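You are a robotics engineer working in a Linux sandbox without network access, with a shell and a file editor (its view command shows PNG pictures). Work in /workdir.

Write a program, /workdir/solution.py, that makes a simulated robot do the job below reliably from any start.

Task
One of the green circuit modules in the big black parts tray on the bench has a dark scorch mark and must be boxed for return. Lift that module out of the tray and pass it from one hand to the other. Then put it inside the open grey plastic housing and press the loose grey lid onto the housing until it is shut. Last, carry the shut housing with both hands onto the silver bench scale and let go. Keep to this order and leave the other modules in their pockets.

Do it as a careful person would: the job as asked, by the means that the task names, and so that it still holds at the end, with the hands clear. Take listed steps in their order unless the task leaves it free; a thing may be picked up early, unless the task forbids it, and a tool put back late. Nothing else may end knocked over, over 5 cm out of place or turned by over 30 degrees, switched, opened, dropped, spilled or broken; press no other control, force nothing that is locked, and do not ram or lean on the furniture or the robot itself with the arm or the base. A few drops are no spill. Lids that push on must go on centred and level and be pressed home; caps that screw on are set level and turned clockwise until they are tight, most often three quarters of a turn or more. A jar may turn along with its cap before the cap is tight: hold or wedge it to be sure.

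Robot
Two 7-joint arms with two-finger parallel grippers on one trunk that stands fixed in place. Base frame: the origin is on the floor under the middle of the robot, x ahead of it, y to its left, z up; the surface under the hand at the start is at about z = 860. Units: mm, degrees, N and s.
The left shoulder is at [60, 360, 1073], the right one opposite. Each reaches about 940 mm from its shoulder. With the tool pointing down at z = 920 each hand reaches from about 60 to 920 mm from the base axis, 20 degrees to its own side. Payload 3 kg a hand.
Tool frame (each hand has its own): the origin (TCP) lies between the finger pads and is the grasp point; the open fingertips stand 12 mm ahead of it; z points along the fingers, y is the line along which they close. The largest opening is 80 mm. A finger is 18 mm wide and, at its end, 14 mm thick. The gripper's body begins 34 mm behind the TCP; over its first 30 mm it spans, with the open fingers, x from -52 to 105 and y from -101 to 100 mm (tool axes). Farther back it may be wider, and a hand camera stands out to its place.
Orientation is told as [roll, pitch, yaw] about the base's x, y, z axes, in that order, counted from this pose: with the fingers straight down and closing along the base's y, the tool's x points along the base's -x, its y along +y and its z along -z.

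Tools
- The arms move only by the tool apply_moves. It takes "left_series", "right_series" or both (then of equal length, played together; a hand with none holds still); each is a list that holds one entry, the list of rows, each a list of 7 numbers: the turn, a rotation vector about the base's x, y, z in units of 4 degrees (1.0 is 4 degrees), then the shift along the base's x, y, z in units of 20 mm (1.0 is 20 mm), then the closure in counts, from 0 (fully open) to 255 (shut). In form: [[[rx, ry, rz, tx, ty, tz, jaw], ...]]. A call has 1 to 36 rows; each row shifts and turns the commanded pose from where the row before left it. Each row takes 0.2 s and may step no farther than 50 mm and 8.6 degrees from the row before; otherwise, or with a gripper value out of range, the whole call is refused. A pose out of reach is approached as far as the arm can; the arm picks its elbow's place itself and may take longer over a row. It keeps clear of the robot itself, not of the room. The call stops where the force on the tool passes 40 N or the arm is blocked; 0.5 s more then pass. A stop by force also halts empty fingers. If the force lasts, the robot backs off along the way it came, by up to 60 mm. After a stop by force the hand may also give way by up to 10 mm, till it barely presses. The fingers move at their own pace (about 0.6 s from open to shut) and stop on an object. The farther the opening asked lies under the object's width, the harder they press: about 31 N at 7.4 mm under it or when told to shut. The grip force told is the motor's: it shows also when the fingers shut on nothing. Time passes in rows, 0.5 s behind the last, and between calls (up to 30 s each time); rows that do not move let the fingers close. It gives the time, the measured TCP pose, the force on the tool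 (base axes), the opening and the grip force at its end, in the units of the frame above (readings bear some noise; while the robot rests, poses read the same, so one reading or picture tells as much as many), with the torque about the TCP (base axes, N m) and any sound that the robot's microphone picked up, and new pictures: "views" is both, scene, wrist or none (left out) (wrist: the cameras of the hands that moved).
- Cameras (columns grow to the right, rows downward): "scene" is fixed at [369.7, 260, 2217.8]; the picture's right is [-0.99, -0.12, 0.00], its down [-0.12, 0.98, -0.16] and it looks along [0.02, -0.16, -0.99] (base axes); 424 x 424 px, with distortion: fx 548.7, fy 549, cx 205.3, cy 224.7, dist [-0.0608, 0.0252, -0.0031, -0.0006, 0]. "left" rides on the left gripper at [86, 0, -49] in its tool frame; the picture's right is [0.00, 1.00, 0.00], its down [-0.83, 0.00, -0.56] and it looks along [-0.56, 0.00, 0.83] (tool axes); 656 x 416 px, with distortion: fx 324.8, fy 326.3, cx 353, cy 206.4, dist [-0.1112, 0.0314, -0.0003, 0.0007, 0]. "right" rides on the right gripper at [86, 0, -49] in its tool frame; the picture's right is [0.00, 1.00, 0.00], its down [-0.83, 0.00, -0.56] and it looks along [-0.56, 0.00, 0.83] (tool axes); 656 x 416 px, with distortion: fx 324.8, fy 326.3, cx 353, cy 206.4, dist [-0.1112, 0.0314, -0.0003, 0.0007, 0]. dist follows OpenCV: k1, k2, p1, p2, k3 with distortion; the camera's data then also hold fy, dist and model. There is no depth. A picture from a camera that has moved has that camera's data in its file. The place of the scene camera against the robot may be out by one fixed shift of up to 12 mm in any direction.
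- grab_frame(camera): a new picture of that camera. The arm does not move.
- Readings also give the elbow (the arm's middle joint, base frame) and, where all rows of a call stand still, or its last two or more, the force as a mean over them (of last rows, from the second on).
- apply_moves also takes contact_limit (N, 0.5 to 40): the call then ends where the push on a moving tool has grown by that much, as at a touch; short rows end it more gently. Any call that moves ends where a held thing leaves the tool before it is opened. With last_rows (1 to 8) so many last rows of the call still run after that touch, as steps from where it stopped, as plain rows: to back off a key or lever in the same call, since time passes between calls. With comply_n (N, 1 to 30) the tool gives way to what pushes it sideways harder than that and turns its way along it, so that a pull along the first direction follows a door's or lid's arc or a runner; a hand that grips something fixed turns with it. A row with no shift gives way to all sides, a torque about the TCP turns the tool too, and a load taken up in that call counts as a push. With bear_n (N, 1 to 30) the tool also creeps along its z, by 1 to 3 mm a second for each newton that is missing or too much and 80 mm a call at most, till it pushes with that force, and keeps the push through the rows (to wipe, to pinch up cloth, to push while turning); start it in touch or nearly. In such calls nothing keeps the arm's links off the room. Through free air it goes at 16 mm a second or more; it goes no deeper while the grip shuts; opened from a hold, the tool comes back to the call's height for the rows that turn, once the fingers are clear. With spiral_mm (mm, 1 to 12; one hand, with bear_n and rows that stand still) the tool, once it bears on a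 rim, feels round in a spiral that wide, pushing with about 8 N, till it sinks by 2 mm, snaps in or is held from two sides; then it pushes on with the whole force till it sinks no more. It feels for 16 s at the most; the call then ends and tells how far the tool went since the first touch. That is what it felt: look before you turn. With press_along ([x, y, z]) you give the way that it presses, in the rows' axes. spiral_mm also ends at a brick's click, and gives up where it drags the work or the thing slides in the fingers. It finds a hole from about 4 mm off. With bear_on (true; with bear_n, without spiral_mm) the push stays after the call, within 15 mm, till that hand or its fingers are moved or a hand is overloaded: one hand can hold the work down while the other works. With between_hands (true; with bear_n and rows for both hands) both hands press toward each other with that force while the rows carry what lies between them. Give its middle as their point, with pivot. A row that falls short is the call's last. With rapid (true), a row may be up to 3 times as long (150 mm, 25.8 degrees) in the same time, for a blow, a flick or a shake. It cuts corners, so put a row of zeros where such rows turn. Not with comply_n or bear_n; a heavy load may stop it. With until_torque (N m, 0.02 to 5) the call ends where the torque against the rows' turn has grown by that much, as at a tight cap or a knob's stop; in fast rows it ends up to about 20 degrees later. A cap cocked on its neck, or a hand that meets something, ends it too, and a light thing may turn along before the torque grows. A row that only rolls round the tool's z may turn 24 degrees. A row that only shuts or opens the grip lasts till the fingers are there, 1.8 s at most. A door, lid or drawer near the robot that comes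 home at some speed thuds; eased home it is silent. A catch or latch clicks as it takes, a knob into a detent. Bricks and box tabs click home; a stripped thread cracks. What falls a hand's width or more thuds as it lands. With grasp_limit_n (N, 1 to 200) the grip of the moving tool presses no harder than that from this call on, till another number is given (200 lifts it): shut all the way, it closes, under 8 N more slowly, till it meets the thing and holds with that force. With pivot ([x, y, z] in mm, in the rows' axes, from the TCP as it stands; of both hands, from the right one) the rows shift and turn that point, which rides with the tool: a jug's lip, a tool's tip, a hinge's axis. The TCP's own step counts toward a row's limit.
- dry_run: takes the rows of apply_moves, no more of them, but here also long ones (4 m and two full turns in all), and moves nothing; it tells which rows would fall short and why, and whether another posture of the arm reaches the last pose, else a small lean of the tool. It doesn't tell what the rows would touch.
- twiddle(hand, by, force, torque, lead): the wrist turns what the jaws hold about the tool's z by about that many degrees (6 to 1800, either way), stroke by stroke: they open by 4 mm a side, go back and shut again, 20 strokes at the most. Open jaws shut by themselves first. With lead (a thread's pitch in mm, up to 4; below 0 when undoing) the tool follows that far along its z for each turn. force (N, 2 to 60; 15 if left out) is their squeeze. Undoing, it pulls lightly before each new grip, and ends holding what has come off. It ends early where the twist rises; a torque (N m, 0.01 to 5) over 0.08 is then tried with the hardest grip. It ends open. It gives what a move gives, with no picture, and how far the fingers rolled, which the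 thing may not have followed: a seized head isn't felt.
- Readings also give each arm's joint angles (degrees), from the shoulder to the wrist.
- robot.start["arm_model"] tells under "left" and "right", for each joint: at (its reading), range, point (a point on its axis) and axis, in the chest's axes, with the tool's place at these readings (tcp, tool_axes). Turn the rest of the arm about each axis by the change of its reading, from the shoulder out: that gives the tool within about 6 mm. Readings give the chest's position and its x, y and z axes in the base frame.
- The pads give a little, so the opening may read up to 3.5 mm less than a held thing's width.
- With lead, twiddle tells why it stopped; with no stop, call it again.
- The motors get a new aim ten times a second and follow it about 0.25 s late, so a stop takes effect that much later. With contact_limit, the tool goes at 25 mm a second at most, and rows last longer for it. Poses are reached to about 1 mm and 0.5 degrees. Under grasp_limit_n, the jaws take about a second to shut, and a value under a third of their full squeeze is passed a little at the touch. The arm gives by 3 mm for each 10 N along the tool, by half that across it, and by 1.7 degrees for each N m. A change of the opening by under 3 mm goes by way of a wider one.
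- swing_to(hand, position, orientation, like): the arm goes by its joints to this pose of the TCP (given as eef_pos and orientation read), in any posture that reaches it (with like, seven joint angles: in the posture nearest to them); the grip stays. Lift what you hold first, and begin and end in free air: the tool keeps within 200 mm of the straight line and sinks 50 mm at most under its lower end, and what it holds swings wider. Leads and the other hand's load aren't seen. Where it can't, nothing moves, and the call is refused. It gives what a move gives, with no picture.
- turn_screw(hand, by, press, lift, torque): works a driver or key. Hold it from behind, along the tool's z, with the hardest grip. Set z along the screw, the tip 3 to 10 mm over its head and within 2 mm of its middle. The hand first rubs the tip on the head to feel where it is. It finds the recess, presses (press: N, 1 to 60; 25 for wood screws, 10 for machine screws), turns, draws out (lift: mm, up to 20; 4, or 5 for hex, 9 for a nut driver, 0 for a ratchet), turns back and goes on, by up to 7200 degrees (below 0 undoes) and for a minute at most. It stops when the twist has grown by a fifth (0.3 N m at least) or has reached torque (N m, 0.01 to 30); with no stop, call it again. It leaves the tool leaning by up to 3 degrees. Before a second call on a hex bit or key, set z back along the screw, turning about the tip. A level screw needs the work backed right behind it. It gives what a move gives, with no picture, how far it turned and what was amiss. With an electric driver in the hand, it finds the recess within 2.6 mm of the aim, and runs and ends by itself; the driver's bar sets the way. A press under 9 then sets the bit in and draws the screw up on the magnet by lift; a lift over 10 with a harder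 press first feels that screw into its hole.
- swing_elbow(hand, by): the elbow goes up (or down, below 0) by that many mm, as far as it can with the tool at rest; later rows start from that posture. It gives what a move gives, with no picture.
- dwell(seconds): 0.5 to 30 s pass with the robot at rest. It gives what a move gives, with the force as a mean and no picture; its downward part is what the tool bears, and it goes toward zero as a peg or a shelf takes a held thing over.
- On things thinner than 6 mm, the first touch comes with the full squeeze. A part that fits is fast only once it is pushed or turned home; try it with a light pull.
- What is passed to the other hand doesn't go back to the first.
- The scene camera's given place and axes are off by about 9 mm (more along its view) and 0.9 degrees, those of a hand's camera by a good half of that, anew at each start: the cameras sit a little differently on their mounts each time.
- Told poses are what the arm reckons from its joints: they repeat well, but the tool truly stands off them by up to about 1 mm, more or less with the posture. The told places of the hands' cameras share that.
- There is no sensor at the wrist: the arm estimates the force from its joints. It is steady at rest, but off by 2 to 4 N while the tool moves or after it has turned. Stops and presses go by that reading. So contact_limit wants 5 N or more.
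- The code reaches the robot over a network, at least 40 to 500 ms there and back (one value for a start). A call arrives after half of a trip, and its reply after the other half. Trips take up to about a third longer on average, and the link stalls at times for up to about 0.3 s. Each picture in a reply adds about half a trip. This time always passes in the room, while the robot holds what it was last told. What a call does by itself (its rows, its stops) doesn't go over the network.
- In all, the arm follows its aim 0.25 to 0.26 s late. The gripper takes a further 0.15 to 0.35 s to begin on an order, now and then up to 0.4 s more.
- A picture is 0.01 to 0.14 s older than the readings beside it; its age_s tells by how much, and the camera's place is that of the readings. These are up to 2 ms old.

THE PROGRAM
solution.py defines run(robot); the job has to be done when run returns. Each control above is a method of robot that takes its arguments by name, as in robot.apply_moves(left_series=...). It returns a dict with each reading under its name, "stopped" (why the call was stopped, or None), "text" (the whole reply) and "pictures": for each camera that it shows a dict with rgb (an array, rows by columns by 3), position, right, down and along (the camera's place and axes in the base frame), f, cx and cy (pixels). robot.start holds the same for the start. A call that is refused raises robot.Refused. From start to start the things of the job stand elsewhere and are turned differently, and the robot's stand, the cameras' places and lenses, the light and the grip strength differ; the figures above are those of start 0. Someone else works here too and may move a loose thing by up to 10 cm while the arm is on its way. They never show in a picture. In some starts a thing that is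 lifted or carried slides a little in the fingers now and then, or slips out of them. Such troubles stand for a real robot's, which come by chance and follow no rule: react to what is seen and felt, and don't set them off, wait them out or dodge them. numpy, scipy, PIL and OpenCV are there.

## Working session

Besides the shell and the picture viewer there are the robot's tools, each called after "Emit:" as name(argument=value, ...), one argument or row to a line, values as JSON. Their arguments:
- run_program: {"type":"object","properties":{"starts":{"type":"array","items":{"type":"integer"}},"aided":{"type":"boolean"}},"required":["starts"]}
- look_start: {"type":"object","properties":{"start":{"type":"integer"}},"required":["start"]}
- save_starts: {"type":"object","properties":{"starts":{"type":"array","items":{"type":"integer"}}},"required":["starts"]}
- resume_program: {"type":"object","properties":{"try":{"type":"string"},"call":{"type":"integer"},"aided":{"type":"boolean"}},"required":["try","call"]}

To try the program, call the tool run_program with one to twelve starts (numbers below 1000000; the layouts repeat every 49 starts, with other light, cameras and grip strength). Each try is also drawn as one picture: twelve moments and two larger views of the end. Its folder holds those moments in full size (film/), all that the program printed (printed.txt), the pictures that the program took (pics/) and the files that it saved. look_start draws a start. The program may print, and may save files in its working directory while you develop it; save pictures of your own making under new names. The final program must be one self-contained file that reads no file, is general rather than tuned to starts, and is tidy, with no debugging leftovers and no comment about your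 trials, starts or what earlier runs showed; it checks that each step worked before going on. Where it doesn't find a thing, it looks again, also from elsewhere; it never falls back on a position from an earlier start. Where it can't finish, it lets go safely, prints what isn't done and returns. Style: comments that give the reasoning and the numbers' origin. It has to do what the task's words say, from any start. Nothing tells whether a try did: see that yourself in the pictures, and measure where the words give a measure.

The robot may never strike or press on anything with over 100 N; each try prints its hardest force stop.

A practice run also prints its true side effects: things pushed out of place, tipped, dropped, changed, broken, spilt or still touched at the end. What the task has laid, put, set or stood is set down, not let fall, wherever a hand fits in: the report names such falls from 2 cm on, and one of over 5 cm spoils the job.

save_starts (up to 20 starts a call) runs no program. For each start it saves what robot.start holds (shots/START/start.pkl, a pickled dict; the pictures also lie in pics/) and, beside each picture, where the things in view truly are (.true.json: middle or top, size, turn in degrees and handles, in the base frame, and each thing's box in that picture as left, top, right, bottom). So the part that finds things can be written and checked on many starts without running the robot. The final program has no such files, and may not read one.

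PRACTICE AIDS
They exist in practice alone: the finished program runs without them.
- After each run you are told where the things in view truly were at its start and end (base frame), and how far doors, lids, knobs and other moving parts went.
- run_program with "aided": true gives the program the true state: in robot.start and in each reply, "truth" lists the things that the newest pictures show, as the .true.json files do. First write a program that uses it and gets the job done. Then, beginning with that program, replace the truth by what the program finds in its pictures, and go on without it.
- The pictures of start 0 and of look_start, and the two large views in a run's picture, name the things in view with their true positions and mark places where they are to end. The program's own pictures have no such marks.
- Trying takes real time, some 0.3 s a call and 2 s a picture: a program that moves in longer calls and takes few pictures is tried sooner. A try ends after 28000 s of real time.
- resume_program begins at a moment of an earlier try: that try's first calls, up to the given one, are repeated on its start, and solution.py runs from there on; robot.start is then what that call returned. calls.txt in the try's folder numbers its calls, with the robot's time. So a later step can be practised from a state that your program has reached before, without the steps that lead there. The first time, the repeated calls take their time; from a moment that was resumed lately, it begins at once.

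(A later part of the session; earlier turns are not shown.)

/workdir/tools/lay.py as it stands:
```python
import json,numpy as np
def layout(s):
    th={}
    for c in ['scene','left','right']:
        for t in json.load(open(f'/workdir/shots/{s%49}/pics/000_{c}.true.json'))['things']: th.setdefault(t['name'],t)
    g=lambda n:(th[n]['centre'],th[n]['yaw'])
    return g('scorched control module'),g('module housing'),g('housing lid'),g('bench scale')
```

```bash
cd /workdir && sed -n 300,600p src/p5_job.py; cat src/dev_log.py; cat tools/sub.py tools/ev.py
```

```text
                return None
            slide = (plan_slide(housing, steps, scale, boxes, self.edge, wanted + AMPLE - ENOUGH)
                     or plan_slide(housing, steps, scale, boxes, self.edge, wanted + 2))
            if slide:
                return slide
        raise Setback('there is no room to work at the housing')

    def make_room(self):
        """Slides the housing along the bench, if it stands too near something for the hands."""
        for _ in range(3):
            slide = self.slide_needed()
            if not slide:
                return
            grip, way = slide
            self.grasp(LEFT, self.case, grip, hover=90)
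            # Bearing down by a millimetre (3 N) keeps the housing on the bench.
            short = self.arms.feel({LEFT: [up(pose @ grip.pose, -1) for pose in way[1:]]}, limit=15)
            self.let_go(LEFT)
            if short > 6:       # it has met something, so the neighbours may have been moved
                self.locate(LEFT, 'scale')
            self.locate(RIGHT, self.case)
        raise Setback('the housing will not go where there is room')

    # ------------------------------------------------------------ the module

    def pass_over(self):
        """The right hand takes the module from the left, low over the barest part of the bench."""
        # Farther left than y = 180, the right arm comes too near the left one.
        spots = np.array([frame(x, y, BENCH, -90) for x in np.arange(self.edge + 80, 560, 20)
                          for y in range(-140, 181, 20)])
        spots = spots[in_reach(LEFT, up(spots, 85) @ CONNECTOR.pose)
                      & in_reach(RIGHT, up(spots, 85) @ NOTCH.pose)]
        bare = np.minimum(clearance(spots, outline(43, 56), self.boxes().values()), 40)
        spot = up(spots[np.argmax(bare - 0.05 * np.abs(spots[:, 1, 3] - 60))], 85)
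        self.travel(LEFT, spot @ CONNECTOR.pose)
        self.arms.jaws({RIGHT: NOTCH.opening})
        outlook = spot @ view(np.array([0, -10, 10]), 210, 180, 55)
        self.fly({RIGHT: outlook})
        self.check_hold(LEFT)
        module = self.in_hand(LEFT, self.shot(RIGHT), 'module', (2, 2, 2, 2.5, 3, 2))
        entry = module @ frame(50, 0, 12) @ NOTCH.pose
        self.arms.move({RIGHT: [entry]}, step=20)
        try:
            # The open jaws clear the board by only 3 a side, so they are aimed again from here.
            module, _ = fit(MODELS['module side'], module, [self.shot(RIGHT)], (1, 1, 1, 0.7, 0.7, 0.5))
            if self.arms.feel({RIGHT: [module @ frame(32) @ NOTCH.pose, module @ NOTCH.pose]}) > 3:
                raise Setback('the right fingers met something on their way to the module')
            self.shut_on(RIGHT, 'module', NOTCH)
        except Setback:
            self.arms.move({RIGHT: [module @ frame(32) @ NOTCH.pose, entry, outlook]}, step=12)
            raise
        self.passed, self.held[LEFT] = True, None
        self.arms.jaws({LEFT: CONNECTOR.opening})
        self.arms.move({LEFT: [module @ frame(-30, 0, 25) @ CONNECTOR.pose,
                               module @ frame(-70, 0, 60) @ CONNECTOR.pose]}, step=12)
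        self.check_hold(RIGHT)

    def put_module_in(self):
        self.travel(RIGHT, up(self.at['housing'] @ SEAT @ NOTCH.pose, 80))
        module = self.in_hand(RIGHT, self.cameras[RIGHT].shot(), 'module side', (2, 0.7, 2, 0.4, 3, 0.4))
        goal = self.track('housing', [self.shot(RIGHT)], TRIM) @ SEAT @ inv(module) @ self.arms.pose(RIGHT)
        self.arms.move({RIGHT: [up(goal, 48)]}, step=12)
        # A touch within 12 of the goal is the floor: the rim would be met some 30 sooner.
        if self.arms.feel({RIGHT: [up(goal, 40), up(goal, -0.5)]}, limit=5) > 12:
            raise Setback('the module met the housing on its way in')
        self.check_housing()
        self.let_go(RIGHT)
        self.at['module'] = up(self.at['housing'], FLOOR)

    def module_is_in(self):
        module = self.locate(RIGHT, 'module')
        if module[2, 3] > BENCH + FLOOR + 5 or tilt_of(module) > 4:
            return False
        self.at['housing'] = facing(self.locate(RIGHT, 'housing'), module)
        return apart(module, up(self.at['housing'], FLOOR))[0] < 10

    def box_module(self):
        if not self.passed:
            if 'module' not in self.lifted:
                self.locate(RIGHT, 'housing')
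                self.make_room()
            self.pick(LEFT, 'module', CONNECTOR)
            self.pass_over()
        elif not self.held[RIGHT] and self.module_is_in():
            return
        else:       # once passed, the module stays with the right hand
            self.pick(RIGHT, 'module', NOTCH)
            self.locate(RIGHT, 'housing')
            self.make_room()
        self.put_module_in()
        if not self.module_is_in():
            raise Setback('the module does not lie in the housing')

    # ------------------------------------------------------------ the lid

    def put_lid_on(self):
        """The lid fits within a millimetre, so the housing is made to line itself up.

        The corner farthest from the hand goes down first, 3.5 wide of the walls, while the rest of
        the skirt (7 deep) is still over them. It is drawn against both walls, and draws the
        housing along by some 5 while the lid comes level.
        """
        self.travel(RIGHT, self.at['housing'] @ frame(0, -60, SHUT + 85) @ WINDOW.pose)
        lid = self.in_hand(RIGHT, self.cameras[RIGHT].shot(), 'lid', (1, 2, 3, 3, 1, 0.7))
        grip = inv(lid) @ self.arms.pose(RIGHT)
        shut = up(level(self.track('housing', [self.shot(RIGHT)], TRIM)), SHUT + 0.8)
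        corner = frame(-52, -65, -LID[2])
        tilted = corner @ twist([0, 0, 0, 2.5, -3.1, 0]) @ inv(corner)
        hooked = shut @ frame(-3.5, -3.5, 2.2) @ tilted @ grip
        self.arms.move({RIGHT: [up(hooked, 50), up(hooked, 18)]}, step=15)
        if self.arms.feel({RIGHT: [up(hooked, 12), hooked]}) > 3:
            raise Setback('the lid met the housing too soon')
        self.check_housing()
        self.arms.move({RIGHT: [shut @ frame(4, 4, 2.2) @ tilted @ grip]}, step=2)
        self.arms.move({RIGHT: [shut @ frame(6, 6, 1.5) @ grip]}, step=1)
        self.arms.feel({RIGHT: [shut @ frame(6, 6, -3) @ grip]}, step=1)
        self.let_go(RIGHT, rise=25)
        self.at['housing'] = self.at['housing'] @ DRAWN
        self.at['lid'] = up(level(self.at['housing']), SHUT)

    def press_lid(self, ground):
        """Presses on the lid's middle till it snaps (at some 8 N). Tells how proud it then stands."""
        press = frame(*self.at['lid'][:2, 3], ground + SHUT, yaw_of(self.at['lid'])) @ tip(0, 0, 0, -90, 18)
        self.arms.jaws({RIGHT: 0})
        if apart(self.arms.pose(RIGHT), press)[0] > 90:
            self.travel(RIGHT, up(press, 30))
        for force in (18, 32):
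            self.arms.move({RIGHT: [up(press, 18)]}, step=15)
            self.arms.feel({RIGHT: [up(press, -14)]}, limit=force)
            proud = carry(self.arms.pose(RIGHT), hand_points(0))[:, 2].min() - ground - SHUT
            if self.arms.sound == 'snap' or abs(proud) > 4:
                break
        self.arms.move({RIGHT: [up(press, 40)]}, step=15)
        return proud

    def lid_lies_on(self):
        """Whether the lid lies level, with its skirt over the walls."""
        lid = self.locate(RIGHT, 'lid')
        return abs(lid[2, 3] - BENCH - SHUT) < 3.5 and tilt_of(lid) < 2

    def shut_lid(self):
        if 'lid' not in self.lifted:
            self.make_room()
            self.pick(RIGHT, 'lid', WINDOW)
        elif self.held[RIGHT] or not self.lid_lies_on():
            self.pick(RIGHT, 'lid', WINDOW)
            self.locate(RIGHT, 'housing')
            self.make_room()
        if self.held[RIGHT]:
            self.put_lid_on()
        proud = self.press_lid(BENCH)
        if not self.lid_lies_on() or (self.arms.sound != 'snap' and proud > 2):
            raise Setback('the lid is not shut')
        self.at['shut housing'] = up(level(self.at['lid']), -SHUT)

    # ------------------------------------------------------------ onto the scale

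    def corners_held(self):
        """The pads meet the walls of a corner at 16 to 28; on nothing they shut."""
        return all(8 < self.arms.width(hand) < CORNER_WIDTH + 8 for hand in HANDS)

    def scale_is_under(self, housing):
        shots = [self.shot(hand) for hand in HANDS]
        for shot in shots:
            shot.cover(housing, MODELS['shut housing'].blocks)
        return fit(MODELS['scale'], self.at['scale'], shots, NEAR)[1] > FAIR

    def carry_over(self):
        housing, boxes = self.at['shut housing'], self.boxes('shut housing')
        plan = (plan_carry(level(housing), self.at['scale'], boxes, ENOUGH)
                or plan_carry(level(housing), self.at['scale'], boxes, SCANT))
        if not plan:
            raise Setback('there is no way to carry the housing to the scale')

        def tools(*poses):
            return {hand: [pose @ plan.grips[hand] for pose in poses] for hand in HANDS}

        def bear(*poses, step):
            """Rows from the planned pose, not the measured one: the arms give under the squeeze."""
            return not self.arms.play(self.arms.rows(tools(*poses), step)) and self.corners_held()
        open_wide = {hand: CORNER_WIDTH + 24 for hand in HANDS}
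        self.arms.jaws(open_wide)
        self.travel(RIGHT, up(housing, 95) @ plan.grips[RIGHT] @ frame(25))
        self.fly({LEFT: up(housing, 95) @ plan.grips[LEFT] @ frame(25)})
        housing = level(self.track('shut housing', [self.shot(hand) for hand in HANDS], NEAR))
        self.arms.move(tools(up(housing, 50)), step=15)
        if self.arms.feel(tools(up(housing, 42), housing)) > 3:
            raise Setback('the fingers met something beside the housing')
        # The slanting walls wedge the hands apart. At 12 N the jaws hold ten times the weight.
        self.arms.jaws({hand: 0 for hand in HANDS}, squeeze=12)
        way = [up(housing, LIFT), *plan.way[1:]]
        self.lifted.add('shut housing')
        if (self.corners_held() and self.arms.sound != 'pop'
                and bear(housing, way[0], step=8) and bear(*way, step=16)):
            if self.scale_is_under(way[-1]) and self.arms.sound != 'pop':
                bear(way[-1], plan.end, step=3)
            elif bear(*way[::-1], step=16):     # back, to look for the scale or to see to the lid
                bear(way[0], housing, step=3)
        housing = level(self.arms.pose(RIGHT) @ inv(plan.grips[RIGHT]))
        if self.corners_held() and housing[2, 3] > BENCH + SCALE[2] + 5:    # stopped in mid-air
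            self.arms.feel(tools(up(housing, BENCH - housing[2, 3])), limit=8)
        self.at['shut housing'] = housing
        self.arms.jaws(open_wide)
        self.arms.move({hand: [up(self.arms.pose(hand), 60)] for hand in HANDS}, step=8)
        self.fly(PARK)

    def is_on_scale(self):
        housing = inv(self.at['scale']) @ self.locate(LEFT, 'shut housing')
        return (abs(housing[2, 3] - SCALE[2]) < 4 and tilt_of(housing) < 3
                and (np.abs(housing[:2, 3]) < SCALE[:2] - 10).all())

    def keep_shut(self):
        """Presses the lid home again if it was heard to come open."""
        if self.arms.sound == 'pop':
            housing = self.locate(RIGHT, 'shut housing')
            self.at['lid'] = up(housing, SHUT)
            self.press_lid(BENCH + SCALE[2] * (housing[2, 3] > BENCH + SCALE[2] / 2))
        if self.arms.sound == 'pop':
            raise Setback('the lid has come open')

    def weigh(self):
        self.keep_shut()
        if 'shut housing' not in self.lifted or not self.is_on_scale():
            self.locate(LEFT, 'scale')
            self.locate(RIGHT, 'shut housing')
            self.make_room()
            self.carry_over()
            self.keep_shut()
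            if not self.is_on_scale():
                raise Setback('the housing does not stand on the scale')
        self.fly(PARK)

    # ------------------------------------------------------------ setbacks

    def back_off(self):
        """Lifts both hands by the same height, so that neither runs into the other."""
        self.note_losses()
        if self.held[LEFT] and self.held[LEFT].name == self.case:
            self.let_go(LEFT)
        poses = {hand: self.arms.pose(hand) for hand in HANDS}
        rise = max(self.raised(hand, pose)[2, 3] - pose[2, 3] for hand, pose in poses.items())
        self.arms.play(self.arms.rows({hand: [pose, up(pose, rise + 1)] for hand, pose in poses.items()}, 12))
        self.note_losses()

    def give_up(self):
        for hand in HANDS:
            if self.held[hand]:
                self.set_down(hand, self.held[hand].grip)
        self.fly(PARK)


def run(robot):
    job = Job(robot)
    work = {'bearings': (job.get_bearings, 'finding the parts'),
            'module': (job.box_module, 'passing the module and putting it in the housing'),
            'lid': (job.shut_lid, 'shutting the lid'),
            'carry': (job.weigh, 'carrying the housing onto the scale')}
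    for attempt in range(15):
        try:
            if attempt:
                job.back_off()
            while job.steps and attempt < 12:
                work[job.steps[0]][0]()
                job.steps.pop(0)
            if job.steps:
                job.give_up()
            break
        except (Setback, robot.Refused) as why:
            print('Setback:', why)
    if job.steps:
        print('Not done:', '; '.join(work[step][1] for step in job.steps))


# ======================= development hooks =======================
import pickle, sys, time, traceback
np.set_printoptions(precision=1, suppress=True, linewidth=200)
_f = open('log.txt', 'w')
_print = print
def log(*a): _print(*a, file=_f, flush=True)
def print(*a): _print(*(str(x)[:110] for x in a)); log('PRINT', *a)
TRUE = {'module': 'scorched control module', 'module side': 'scorched control module', 'housing': 'module housing', 'shut housing': 'module housing', 'lid': 'housing lid', 'scale': 'bench scale'}
_H = {'module': 15, 'module side': 15, 'housing': 19, 'shut housing': 19, 'lid': -5, 'scale': 9}
_P = None
def _where():
    out = []; f = sys._getframe(2)
    while f:
        n = f.f_code.co_name
        if f.f_code.co_filename == _where.__code__.co_filename and n not in ('run', 'play', 'shot', 'fly', 'wrapped') and n[0] not in '<_': out.append(n)
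        f = f.f_back
    return '.'.join(out[::-1])
class _Proxy:
    def __init__(s, robot): s.r = robot; s.start = robot.start; s.Refused = robot.Refused; s.n = 0; s.truth = None; s.last = robot.start; s.seen = {}; s.all = {}
    def __getattr__(s, name):
        fn = getattr(s.r, name)
        def call(**k):
            s.n += 1; r = fn(**k); w = _where()
            if name == 'grab_frame':
                s.truth = r.get('truth'); p = r['pictures'][k['camera']]
                cv2.imwrite(f'c{s.n:03d}.png', p['rgb'][:, :, ::-1])
                cam = _J.cameras[k['camera']]
                pickle.dump({'hand': k['camera'], 'where': w, 'truth': s.truth, 'cam': {a: b for a, b in p.items() if a != 'rgb'}, 'mount': cam.mount, 'cast': cam.cast, 'at': dict(_J.at),
                             'held': {h: (x.name, x.grip.pose) if x else None for h, x in _J.held.items()},
                             'now': {a: b for a, b in s.last.items() if a not in ('pictures', 'truth')}}, open(f'c{s.n:03d}.pkl', 'wb'))
                t = ''
                for x in s.truth or []:
                    if x['name'] in list(TRUE.values()) + ['duct tape']:
                        v = (x['centre'], x['yaw'], x['tilt']); s.all[x['name']] = x
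                        if s.seen.get(x['name']) != v: t += f" | {x['name'].split()[-1]} {v}"
                        s.seen[x['name']] = v
                log(s.n, 'PIC', k['camera'], w, t, 'HEARD ' + r['text'][-80:] if 'heard' in r['text'] else '')
            elif name == 'apply_moves':
                s.last = r; hs = [h for h in HANDS if h + '_series' in k]
                heard = r['text'].partition('heard:')[2].partition('\n')[0]
                log(s.n, f"t{r['time']:.0f}", w, len(k[hs[0] + '_series'][0]), *[f"{h[0]} {np.round(r[h + '_eef_pos']).astype(int).tolist()} F{np.round(r[h + '_contact_force']).astype(int).tolist()} w{r[h + '_gripper_width']} J{np.round(r[h + '_joint angles']).astype(int).tolist()}" for h in hs], ('STOP ' + str(r['stopped'])[:110]) if r['stopped'] else '', 'HEARD' + heard if heard else '')
            else: log(s.n, name, w, r['text'][:200])
            return r
        return call
def _err(name, P):
    x = _P.all.get(TRUE[name])
    if x is None: return f'at {P[:3, 3]} yaw {yaw_of(P):.1f} tilt {tilt_of(P):.1f}'
    d = level(P)[:3, :3].T @ ((P @ frame(z=_H[name]))[:3, 3] - x['centre']); a = wrap(yaw_of(P) - x['yaw'])
    if 'housing' in name: a = wrap(2 * a) / 2
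    return f"err {d} yaw {a:.1f} tilt {tilt_of(P):.1f}/{x['tilt']}"
_Q = {}
_fit = fit
def fit(model, guess, shots, slack):
    r = _fit(model, guess, shots, slack); _Q[r[0][:3, 3].tobytes()] = r[1]
    f = sys._getframe(1).f_code.co_name
    if f in ('track', 'pass_over', 'scale_is_under', 'check_housing'):
        name = [k for k, v in MODELS.items() if v is model][0]; log('   ', f, name, 'q%.2f' % r[1], _err(name, r[0]), 'moved', untwist(inv(guess) @ r[0]))
    return r
def _hook(cls, name, after):
    fn = getattr(cls, name)
    def wrapped(*a, **k):
        t = time.process_time(); r = fn(*a, **k); after(a, r, time.process_time() - t); return r
    setattr(cls, name, wrapped)
def _q(P): return 'q%.2f' % _Q.get(P[:3, 3].tobytes(), -1)
_hook(Job, 'spot', lambda a, r, t: log('    spot', a[1], len(r), *((_q(r[0]), _err(a[1], r[0])) if r else ()), 'cpu %.0f' % t))
_hook(Job, 'in_hand', lambda a, r, t: log('    in_hand', a[3], _q(r), _err(a[3], r), 'vs nominal', untwist(a[0].held[a[1]].grip.pose @ inv(a[0].arms.pose(a[1])) @ r)))
_hook(Job, 'press_lid', lambda a, r, t: log('    proud %.1f' % r))
_hook(Job, 'slide_needed', lambda a, r, t: log('    slide', None if r is None else (untwist(inv(r[1][0]) @ r[1][-1]), r[0].width), 'cpu %.0f' % t))
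def _bear(a, r, t):
    j = a[0]; log('    mounts', *(untwist(c.mount) for c in j.cameras.values()))
    m, l = _P.all.get(TRUE['module']), _P.all.get(TRUE['lid']); f, _, e = j.along_tray(); T = j.fixed['tester']
    if m and l: log('    furniture err: edge %.0f front %.0f left %.0f tester %.0f %.0f' % (j.edge - l['centre'][0] + 150, f - m['centre'][0] + 94, e - m['centre'][1] - 160, T.pose[0, 3] - 150 - l['centre'][0] - 157, T.pose[1, 3] - 130 - l['centre'][1] - 560))
_hook(Job, 'get_bearings', _bear)
def _init(a, r, t):
    global _J; _J = a[0]
_hook(Job, '__init__', _init)
_run = run
def run(robot):
    global _P; _P = _Proxy(robot)
    try: _run(_P)
    except Exception: log(traceback.format_exc()); _print(traceback.format_exc()[-700:])
    log('cpu', time.process_time())
def sub(p,*pairs):
    p='/workdir/src/'+p; s=open(p).read()
    for a,b in pairs:
        assert s.count(a)==1,(p,a,s.count(a))
        s=s.replace(a,b)
    open(p,'w').write(s)
import sys,re,glob
# ev.py [-a] runs...: events of a run (-a: every measurement)
A='-a' in sys.argv; args=[a for a in sys.argv[1:] if a!='-a']
for d in [g for a in args for g in sorted(glob.glob(f'/workdir/runs/{a}'))]:
    print('==',d.split('/')[-1]); prev=''; n=''
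    for l in open(d+'/log.txt'):
        l=l.rstrip()
        if l[:1].isdigit(): n=l.split()[0]
        show='PRINT' in l or 'HEARD' in l or l.startswith(('cpu','Trace','  File')) or 'Error' in l
        if 'STOP' in l and 'press_lid' not in l: show=True
        if 'PIC' in l and '|' in l and A: show=True
        if l.startswith('    '):
            m=re.search(r'err \[(.*?)\] yaw (\S+) tilt (\S+)/(\d+)',l); q=re.search(r' q(\S+)',l)
            if A or not (m or q or 'slide None' in l or 'mounts' in l): show=True
            if m and n.isdigit() and int(n)>24:
                e=[abs(float(x)) for x in m[1].split()]
                if max(e[:2])>2.4 or e[2]>3 or abs(float(m[2]))>1.5 or abs(float(m[3])-float(m[4]))>2: show=True
            if q and float(q[1])<0.5: show=True
            l=n+l[2:]
        if show and l!=prev:
            prev=l
            l=re.sub(r' J\[.*?\]','',l); l=re.sub(r'(\d)\.0\b',r'\1',l); l=re.sub(r' +',' ',l).replace('the force on the tool changed by as much as was asked','touch').replace('box_module.','').replace('locate.look_at','loc').replace('stopped in ','')
            l=re.sub(r'; the commanded.*?( HEARD|$)',r'\1',l)
            print(l[:210])
```

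```bash
cd /workdir && python3 tools/ev.py '014_start47' | head -70; cat tools/plansim.py
```

```text
== 014_start47
35 furniture err: edge 8 front 1 left 7 tester -17 -3
38 slide (array([ 0., 0., 0., 0., 0., 10.]), 3.5) cpu 1
PRINT Setback: the module has slipped out of the left hand
65 t135 back_off 4 l [635, 214, 966] F[0, 2, 0] w0 r [419, -499, 1111] F[0, 0, 0] w80.1 STOP row 1 (left hand): the held thing left the tool
109 in_hand lid q0.59 err [-0. -0.6 3.7] yaw 1.2 tilt 2.2/5 vs nominal [ 0.1 -0.8 2.5 2. 0.6 0.9]
113 check_housing housing q0.00 err [-1.1 -1.1 -0.8] yaw -0.2 tilt 0.1/0 moved [ 0. 0. -0.1 -0.2 0. 0. ]
PRINT Setback: the housing is not where it was
125 t259 shut_lid.put_lid_on.feel 6 r [263, 193, 910] F[1, 0, 2] w42.6 STOP row 5 (right hand): touch
130 t270 shut_lid.press_lid.feel 13 r [312, 228, 916] F[0, 0, 2] w0 STOP row 11 (right hand): touch HEARD snap
131 proud -0
PRINT Setback: the right hand fell short by 50 mm
PRINT Setback: the right hand fell short by 48 mm
PRINT Setback: the right hand fell short by 49 mm
PRINT Setback: the right hand fell short by 50 mm
PRINT Setback: the right hand fell short by 51 mm
PRINT Not done: carrying the housing onto the scale
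cpu 31.568219131
import sys,time; sys.path.insert(0,'/workdir/tools')
exec(''.join(open(f'/workdir/src/{n}.py').read() for n in ('p1_geo','p2_arms','p3_sight','p4_plan','p5_job')))
from lay import layout
class R: start={}
def sim(s,seed,tape=False,mover=None):
    rng=np.random.default_rng(seed*100+s)
    (m,_),(h,hy),(l,ly),(sc,sy)=layout(s)
    j=Job(R); j.edge=l[0]-150+rng.uniform(-2,2); j.steps=['module','lid','carry']
    j.at={'housing':frame(h[0],h[1],860,hy),'scale':frame(sc[0],sc[1],860,sy),'lid':frame(l[0],l[1],918,ly)}
    j.fixed={'tray':Box(frame(m[0]-97+300,m[1]+160+rng.uniform(0,19)-400,860),285,385,15,965),'tester':Box(frame(l[0]+157-18+150,l[1]+560-7+130,860),150,130,0,933),
      'stand':Box(frame(l[0],l[1],860,ly),0,20,58,908)}
    out=f'{s}:'; t=time.time()
    def room_():
        nonlocal out
        for _ in range(3):
            p=j.slide_needed()
            if not p: return
            d=untwist(inv(p[1][0])@p[1][-1]); out+=f' [{j.steps[0]} slide {np.linalg.norm(d[:3]):.0f}/{d[5]:.0f}]'
            j.at[j.case]=p[1][-1]@frame(*rng.normal(0,1,2),0,rng.normal(0,.7))
        raise Setback('3 slides')
    def shove(name):
        nonlocal out
        for _ in range(200):
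            a,r=rng.uniform(0,2*np.pi),rng.uniform(50,100); P=frame(r*np.cos(a),r*np.sin(a))@j.at[name]@frame(yaw=rng.uniform(-15,15))
            pts=outline(*(SCALE[:2] if name=='scale' else HOUSING[:2]),5.)
            if clearance(P,pts,j.boxes(name).values())>5 and carry(P,pts)[:,0].min()>j.edge+5: j.at[name]=P; out+=f' ({name} moved {r:.0f})'; return
    try:
        room_()
        if mover=='housing': shove('housing'); room_()
        j.steps.pop(0); room_()
        j.at['shut housing']=j.at['housing']@frame(*5+rng.normal(0,1.5,2),0,rng.normal(0,1)); j.steps.pop(0)
        if tape: j.fixed['stand']=Box(frame(l[0]-20,l[1],860),0,0,58,908)
        if mover=='scale': shove('scale')
        if mover=='shut': shove('shut housing')
        room_()
        H,S,b=j.at['shut housing'],j.at['scale'],j.boxes('shut housing')
        c=plan_carry(H,S,b,ENOUGH) or plan_carry(H,S,b,SCANT)
        if not c: raise Setback('NO CARRY')
        out+=f" leans {[round(180-tilt_of(c.grips[k])) for k in HANDS]} off {np.round((inv(S)@c.end)[:2,3])} room {carry_room(c.grips,H,b.values()):.0f}"
        ok=True
    except Setback as e: out+=' FAIL '+j.steps[0]+' '+str(e); ok=False
    return ok,out+f' t{time.time()-t:.0f}',j
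if __name__=='__main__':
    seed=int(sys.argv[1]); tape='tape' in sys.argv; mover=([a for a in sys.argv[2:] if a in('housing','scale','shut')] or [None])[0]
    for s in range(49):
        ok,out,_=sim(s,seed,tape,mover)
        if not ok or 'v' in sys.argv or 'carry slide' in out: print(out,flush=True)
```

```bash
cd /workdir && for s in 0 20 47 40; do echo == $s; grep -E "park|look_at.travel " runs/014_start$s/log.txt | grep -o "^[0-9]* \|[lr] \[[^]]*\] F\|J\[[^]]*\]" | tr -d '\n' | sed 's/\]\([0-9]\)/]\n\1/g' | awk 'NR%3==0' | head -20; done; cat tools/probe2.py
```

```text
== 0
31 r [421, -499, 1112] FJ[-19, -30, -2, 143, -1, 68, -20]
49 l [419, 530, 1113] FJ[-8, -29, -16, 140, -8, 68, -18]
104 l [420, 530, 1112] FJ[-40, -29, 13, 141, 7, 68, -31]
== 20
31 r [420, -501, 1112] FJ[-12, -31, -8, 143, -5, 68, -17]
49 l [420, 530, 1112] FJ[-16, -28, -8, 141, -4, 68, -22]
80 l [420, 530, 1112] FJ[-30, -28, 4, 141, 2, 68, -27]
138 r [419, -500, 1112] FJ[16, -36, -32, 141, -19, 72, -5]
154 l [419, 531, 1113] FJ[-32, -28, 6, 141, 3, 68, -28]
== 47
31 r [420, -499, 1112] FJ[15, -36, -31, 142, -19, 71, -4]
49 l [420, 530, 1112] FJ[-25, -28, 0, 141, 0, 67, -25]
115 l [419, 530, 1113] FJ[-31, -28, 5, 141, 2, 68, -27]
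146 r [420, -500, 1111] FJ[49, -59, -53, 139, -43, 87, 17]
161 l [420, 530, 1112] FJ[-31, -28, 5, 141, 3, 67, -28]
179 r [419, -501, 1112] FJ[44, -54, -51, 140, -39, 83, 13]
194 l [420, 530, 1112] FJ[-33, -28, 6, 141, 4, 68, -28]
212 r [421, -499, 1112] FJ[66, -79, -55, 136, -56, 104, 30]
227 l [420, 530, 1112] FJ[-34, -28, 8, 141, 4, 68, -28]
== 40
31 r [421, -499, 1113] FJ[5, -33, -22, 142, -13, 69, -10]
63 l [420, 530, 1113] FJ[-62, -34, 32, 140, 18, 70, -41]
116 l [419, 530, 1110] FJ[-65, -35, 34, 140, 20, 71, -43]

import pickle
_f=open('log.txt','w')
def log(*a): print(*a,file=_f,flush=True)
def run(robot):
    A=Arms(robot); PARK = {LEFT: tip(420, 530, 1100), RIGHT: tip(420, -500, 1100)}
    A.move({h:[PARK[h]] for h in HANDS})
    for h in HANDS:
        log(A.now[h+'_joint angles'])
        A.now=robot.swing_to(hand=h,position=list(A.now[h+'_eef_pos']),orientation=list(A.now[h+'_orientation']),like=[-23,-28,0,141,0,68,-23]); log(A.now[h+'_joint angles'],A.now['time'],A.now['stopped'])
    def dry(ways):
        rows={}
        for h,w in ways.items():
            w=[A.pose(h),*w]; rows[h+'_series']=[[[*(untwist(b@inv(a))[3:]/4).tolist(),*((b[:3,3]-a[:3,3])/20).tolist(),160] for a,b in zip(w,w[1:])]]
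        return robot.dry_run(**rows)
    def half(h,a,b):
        p=(np.r_[a[:3,3],split(h,a)]+np.r_[b[:3,3],split(h,b)])/2; return join(p[:3],p[3:])
    rng=np.random.default_rng(0); out=[]
    while len(out)<330:
        H=frame(rng.uniform(290,620),rng.uniform(-100,540),860+rng.choice([0,45]),rng.uniform(0,360))
        l,r=rng.choice([0,8,14]),rng.choice([2,8,16,26]); g={LEFT:corner_grip(2,l),RIGHT:corner_grip(0,r)}
        c=carry_room(g,H,[])
        if c<-20: continue
        ways={}
        for h in HANDS:
            top=up(H,95)@g[h]@frame(25); ways[h]=[half(h,A.pose(h),top),top,up(H,50)@g[h],H@g[h]]
        t=dry(ways)['text']; out.append((H,l,r,float(c),t))
    pickle.dump(out,open('dry.pkl','wb'))
```

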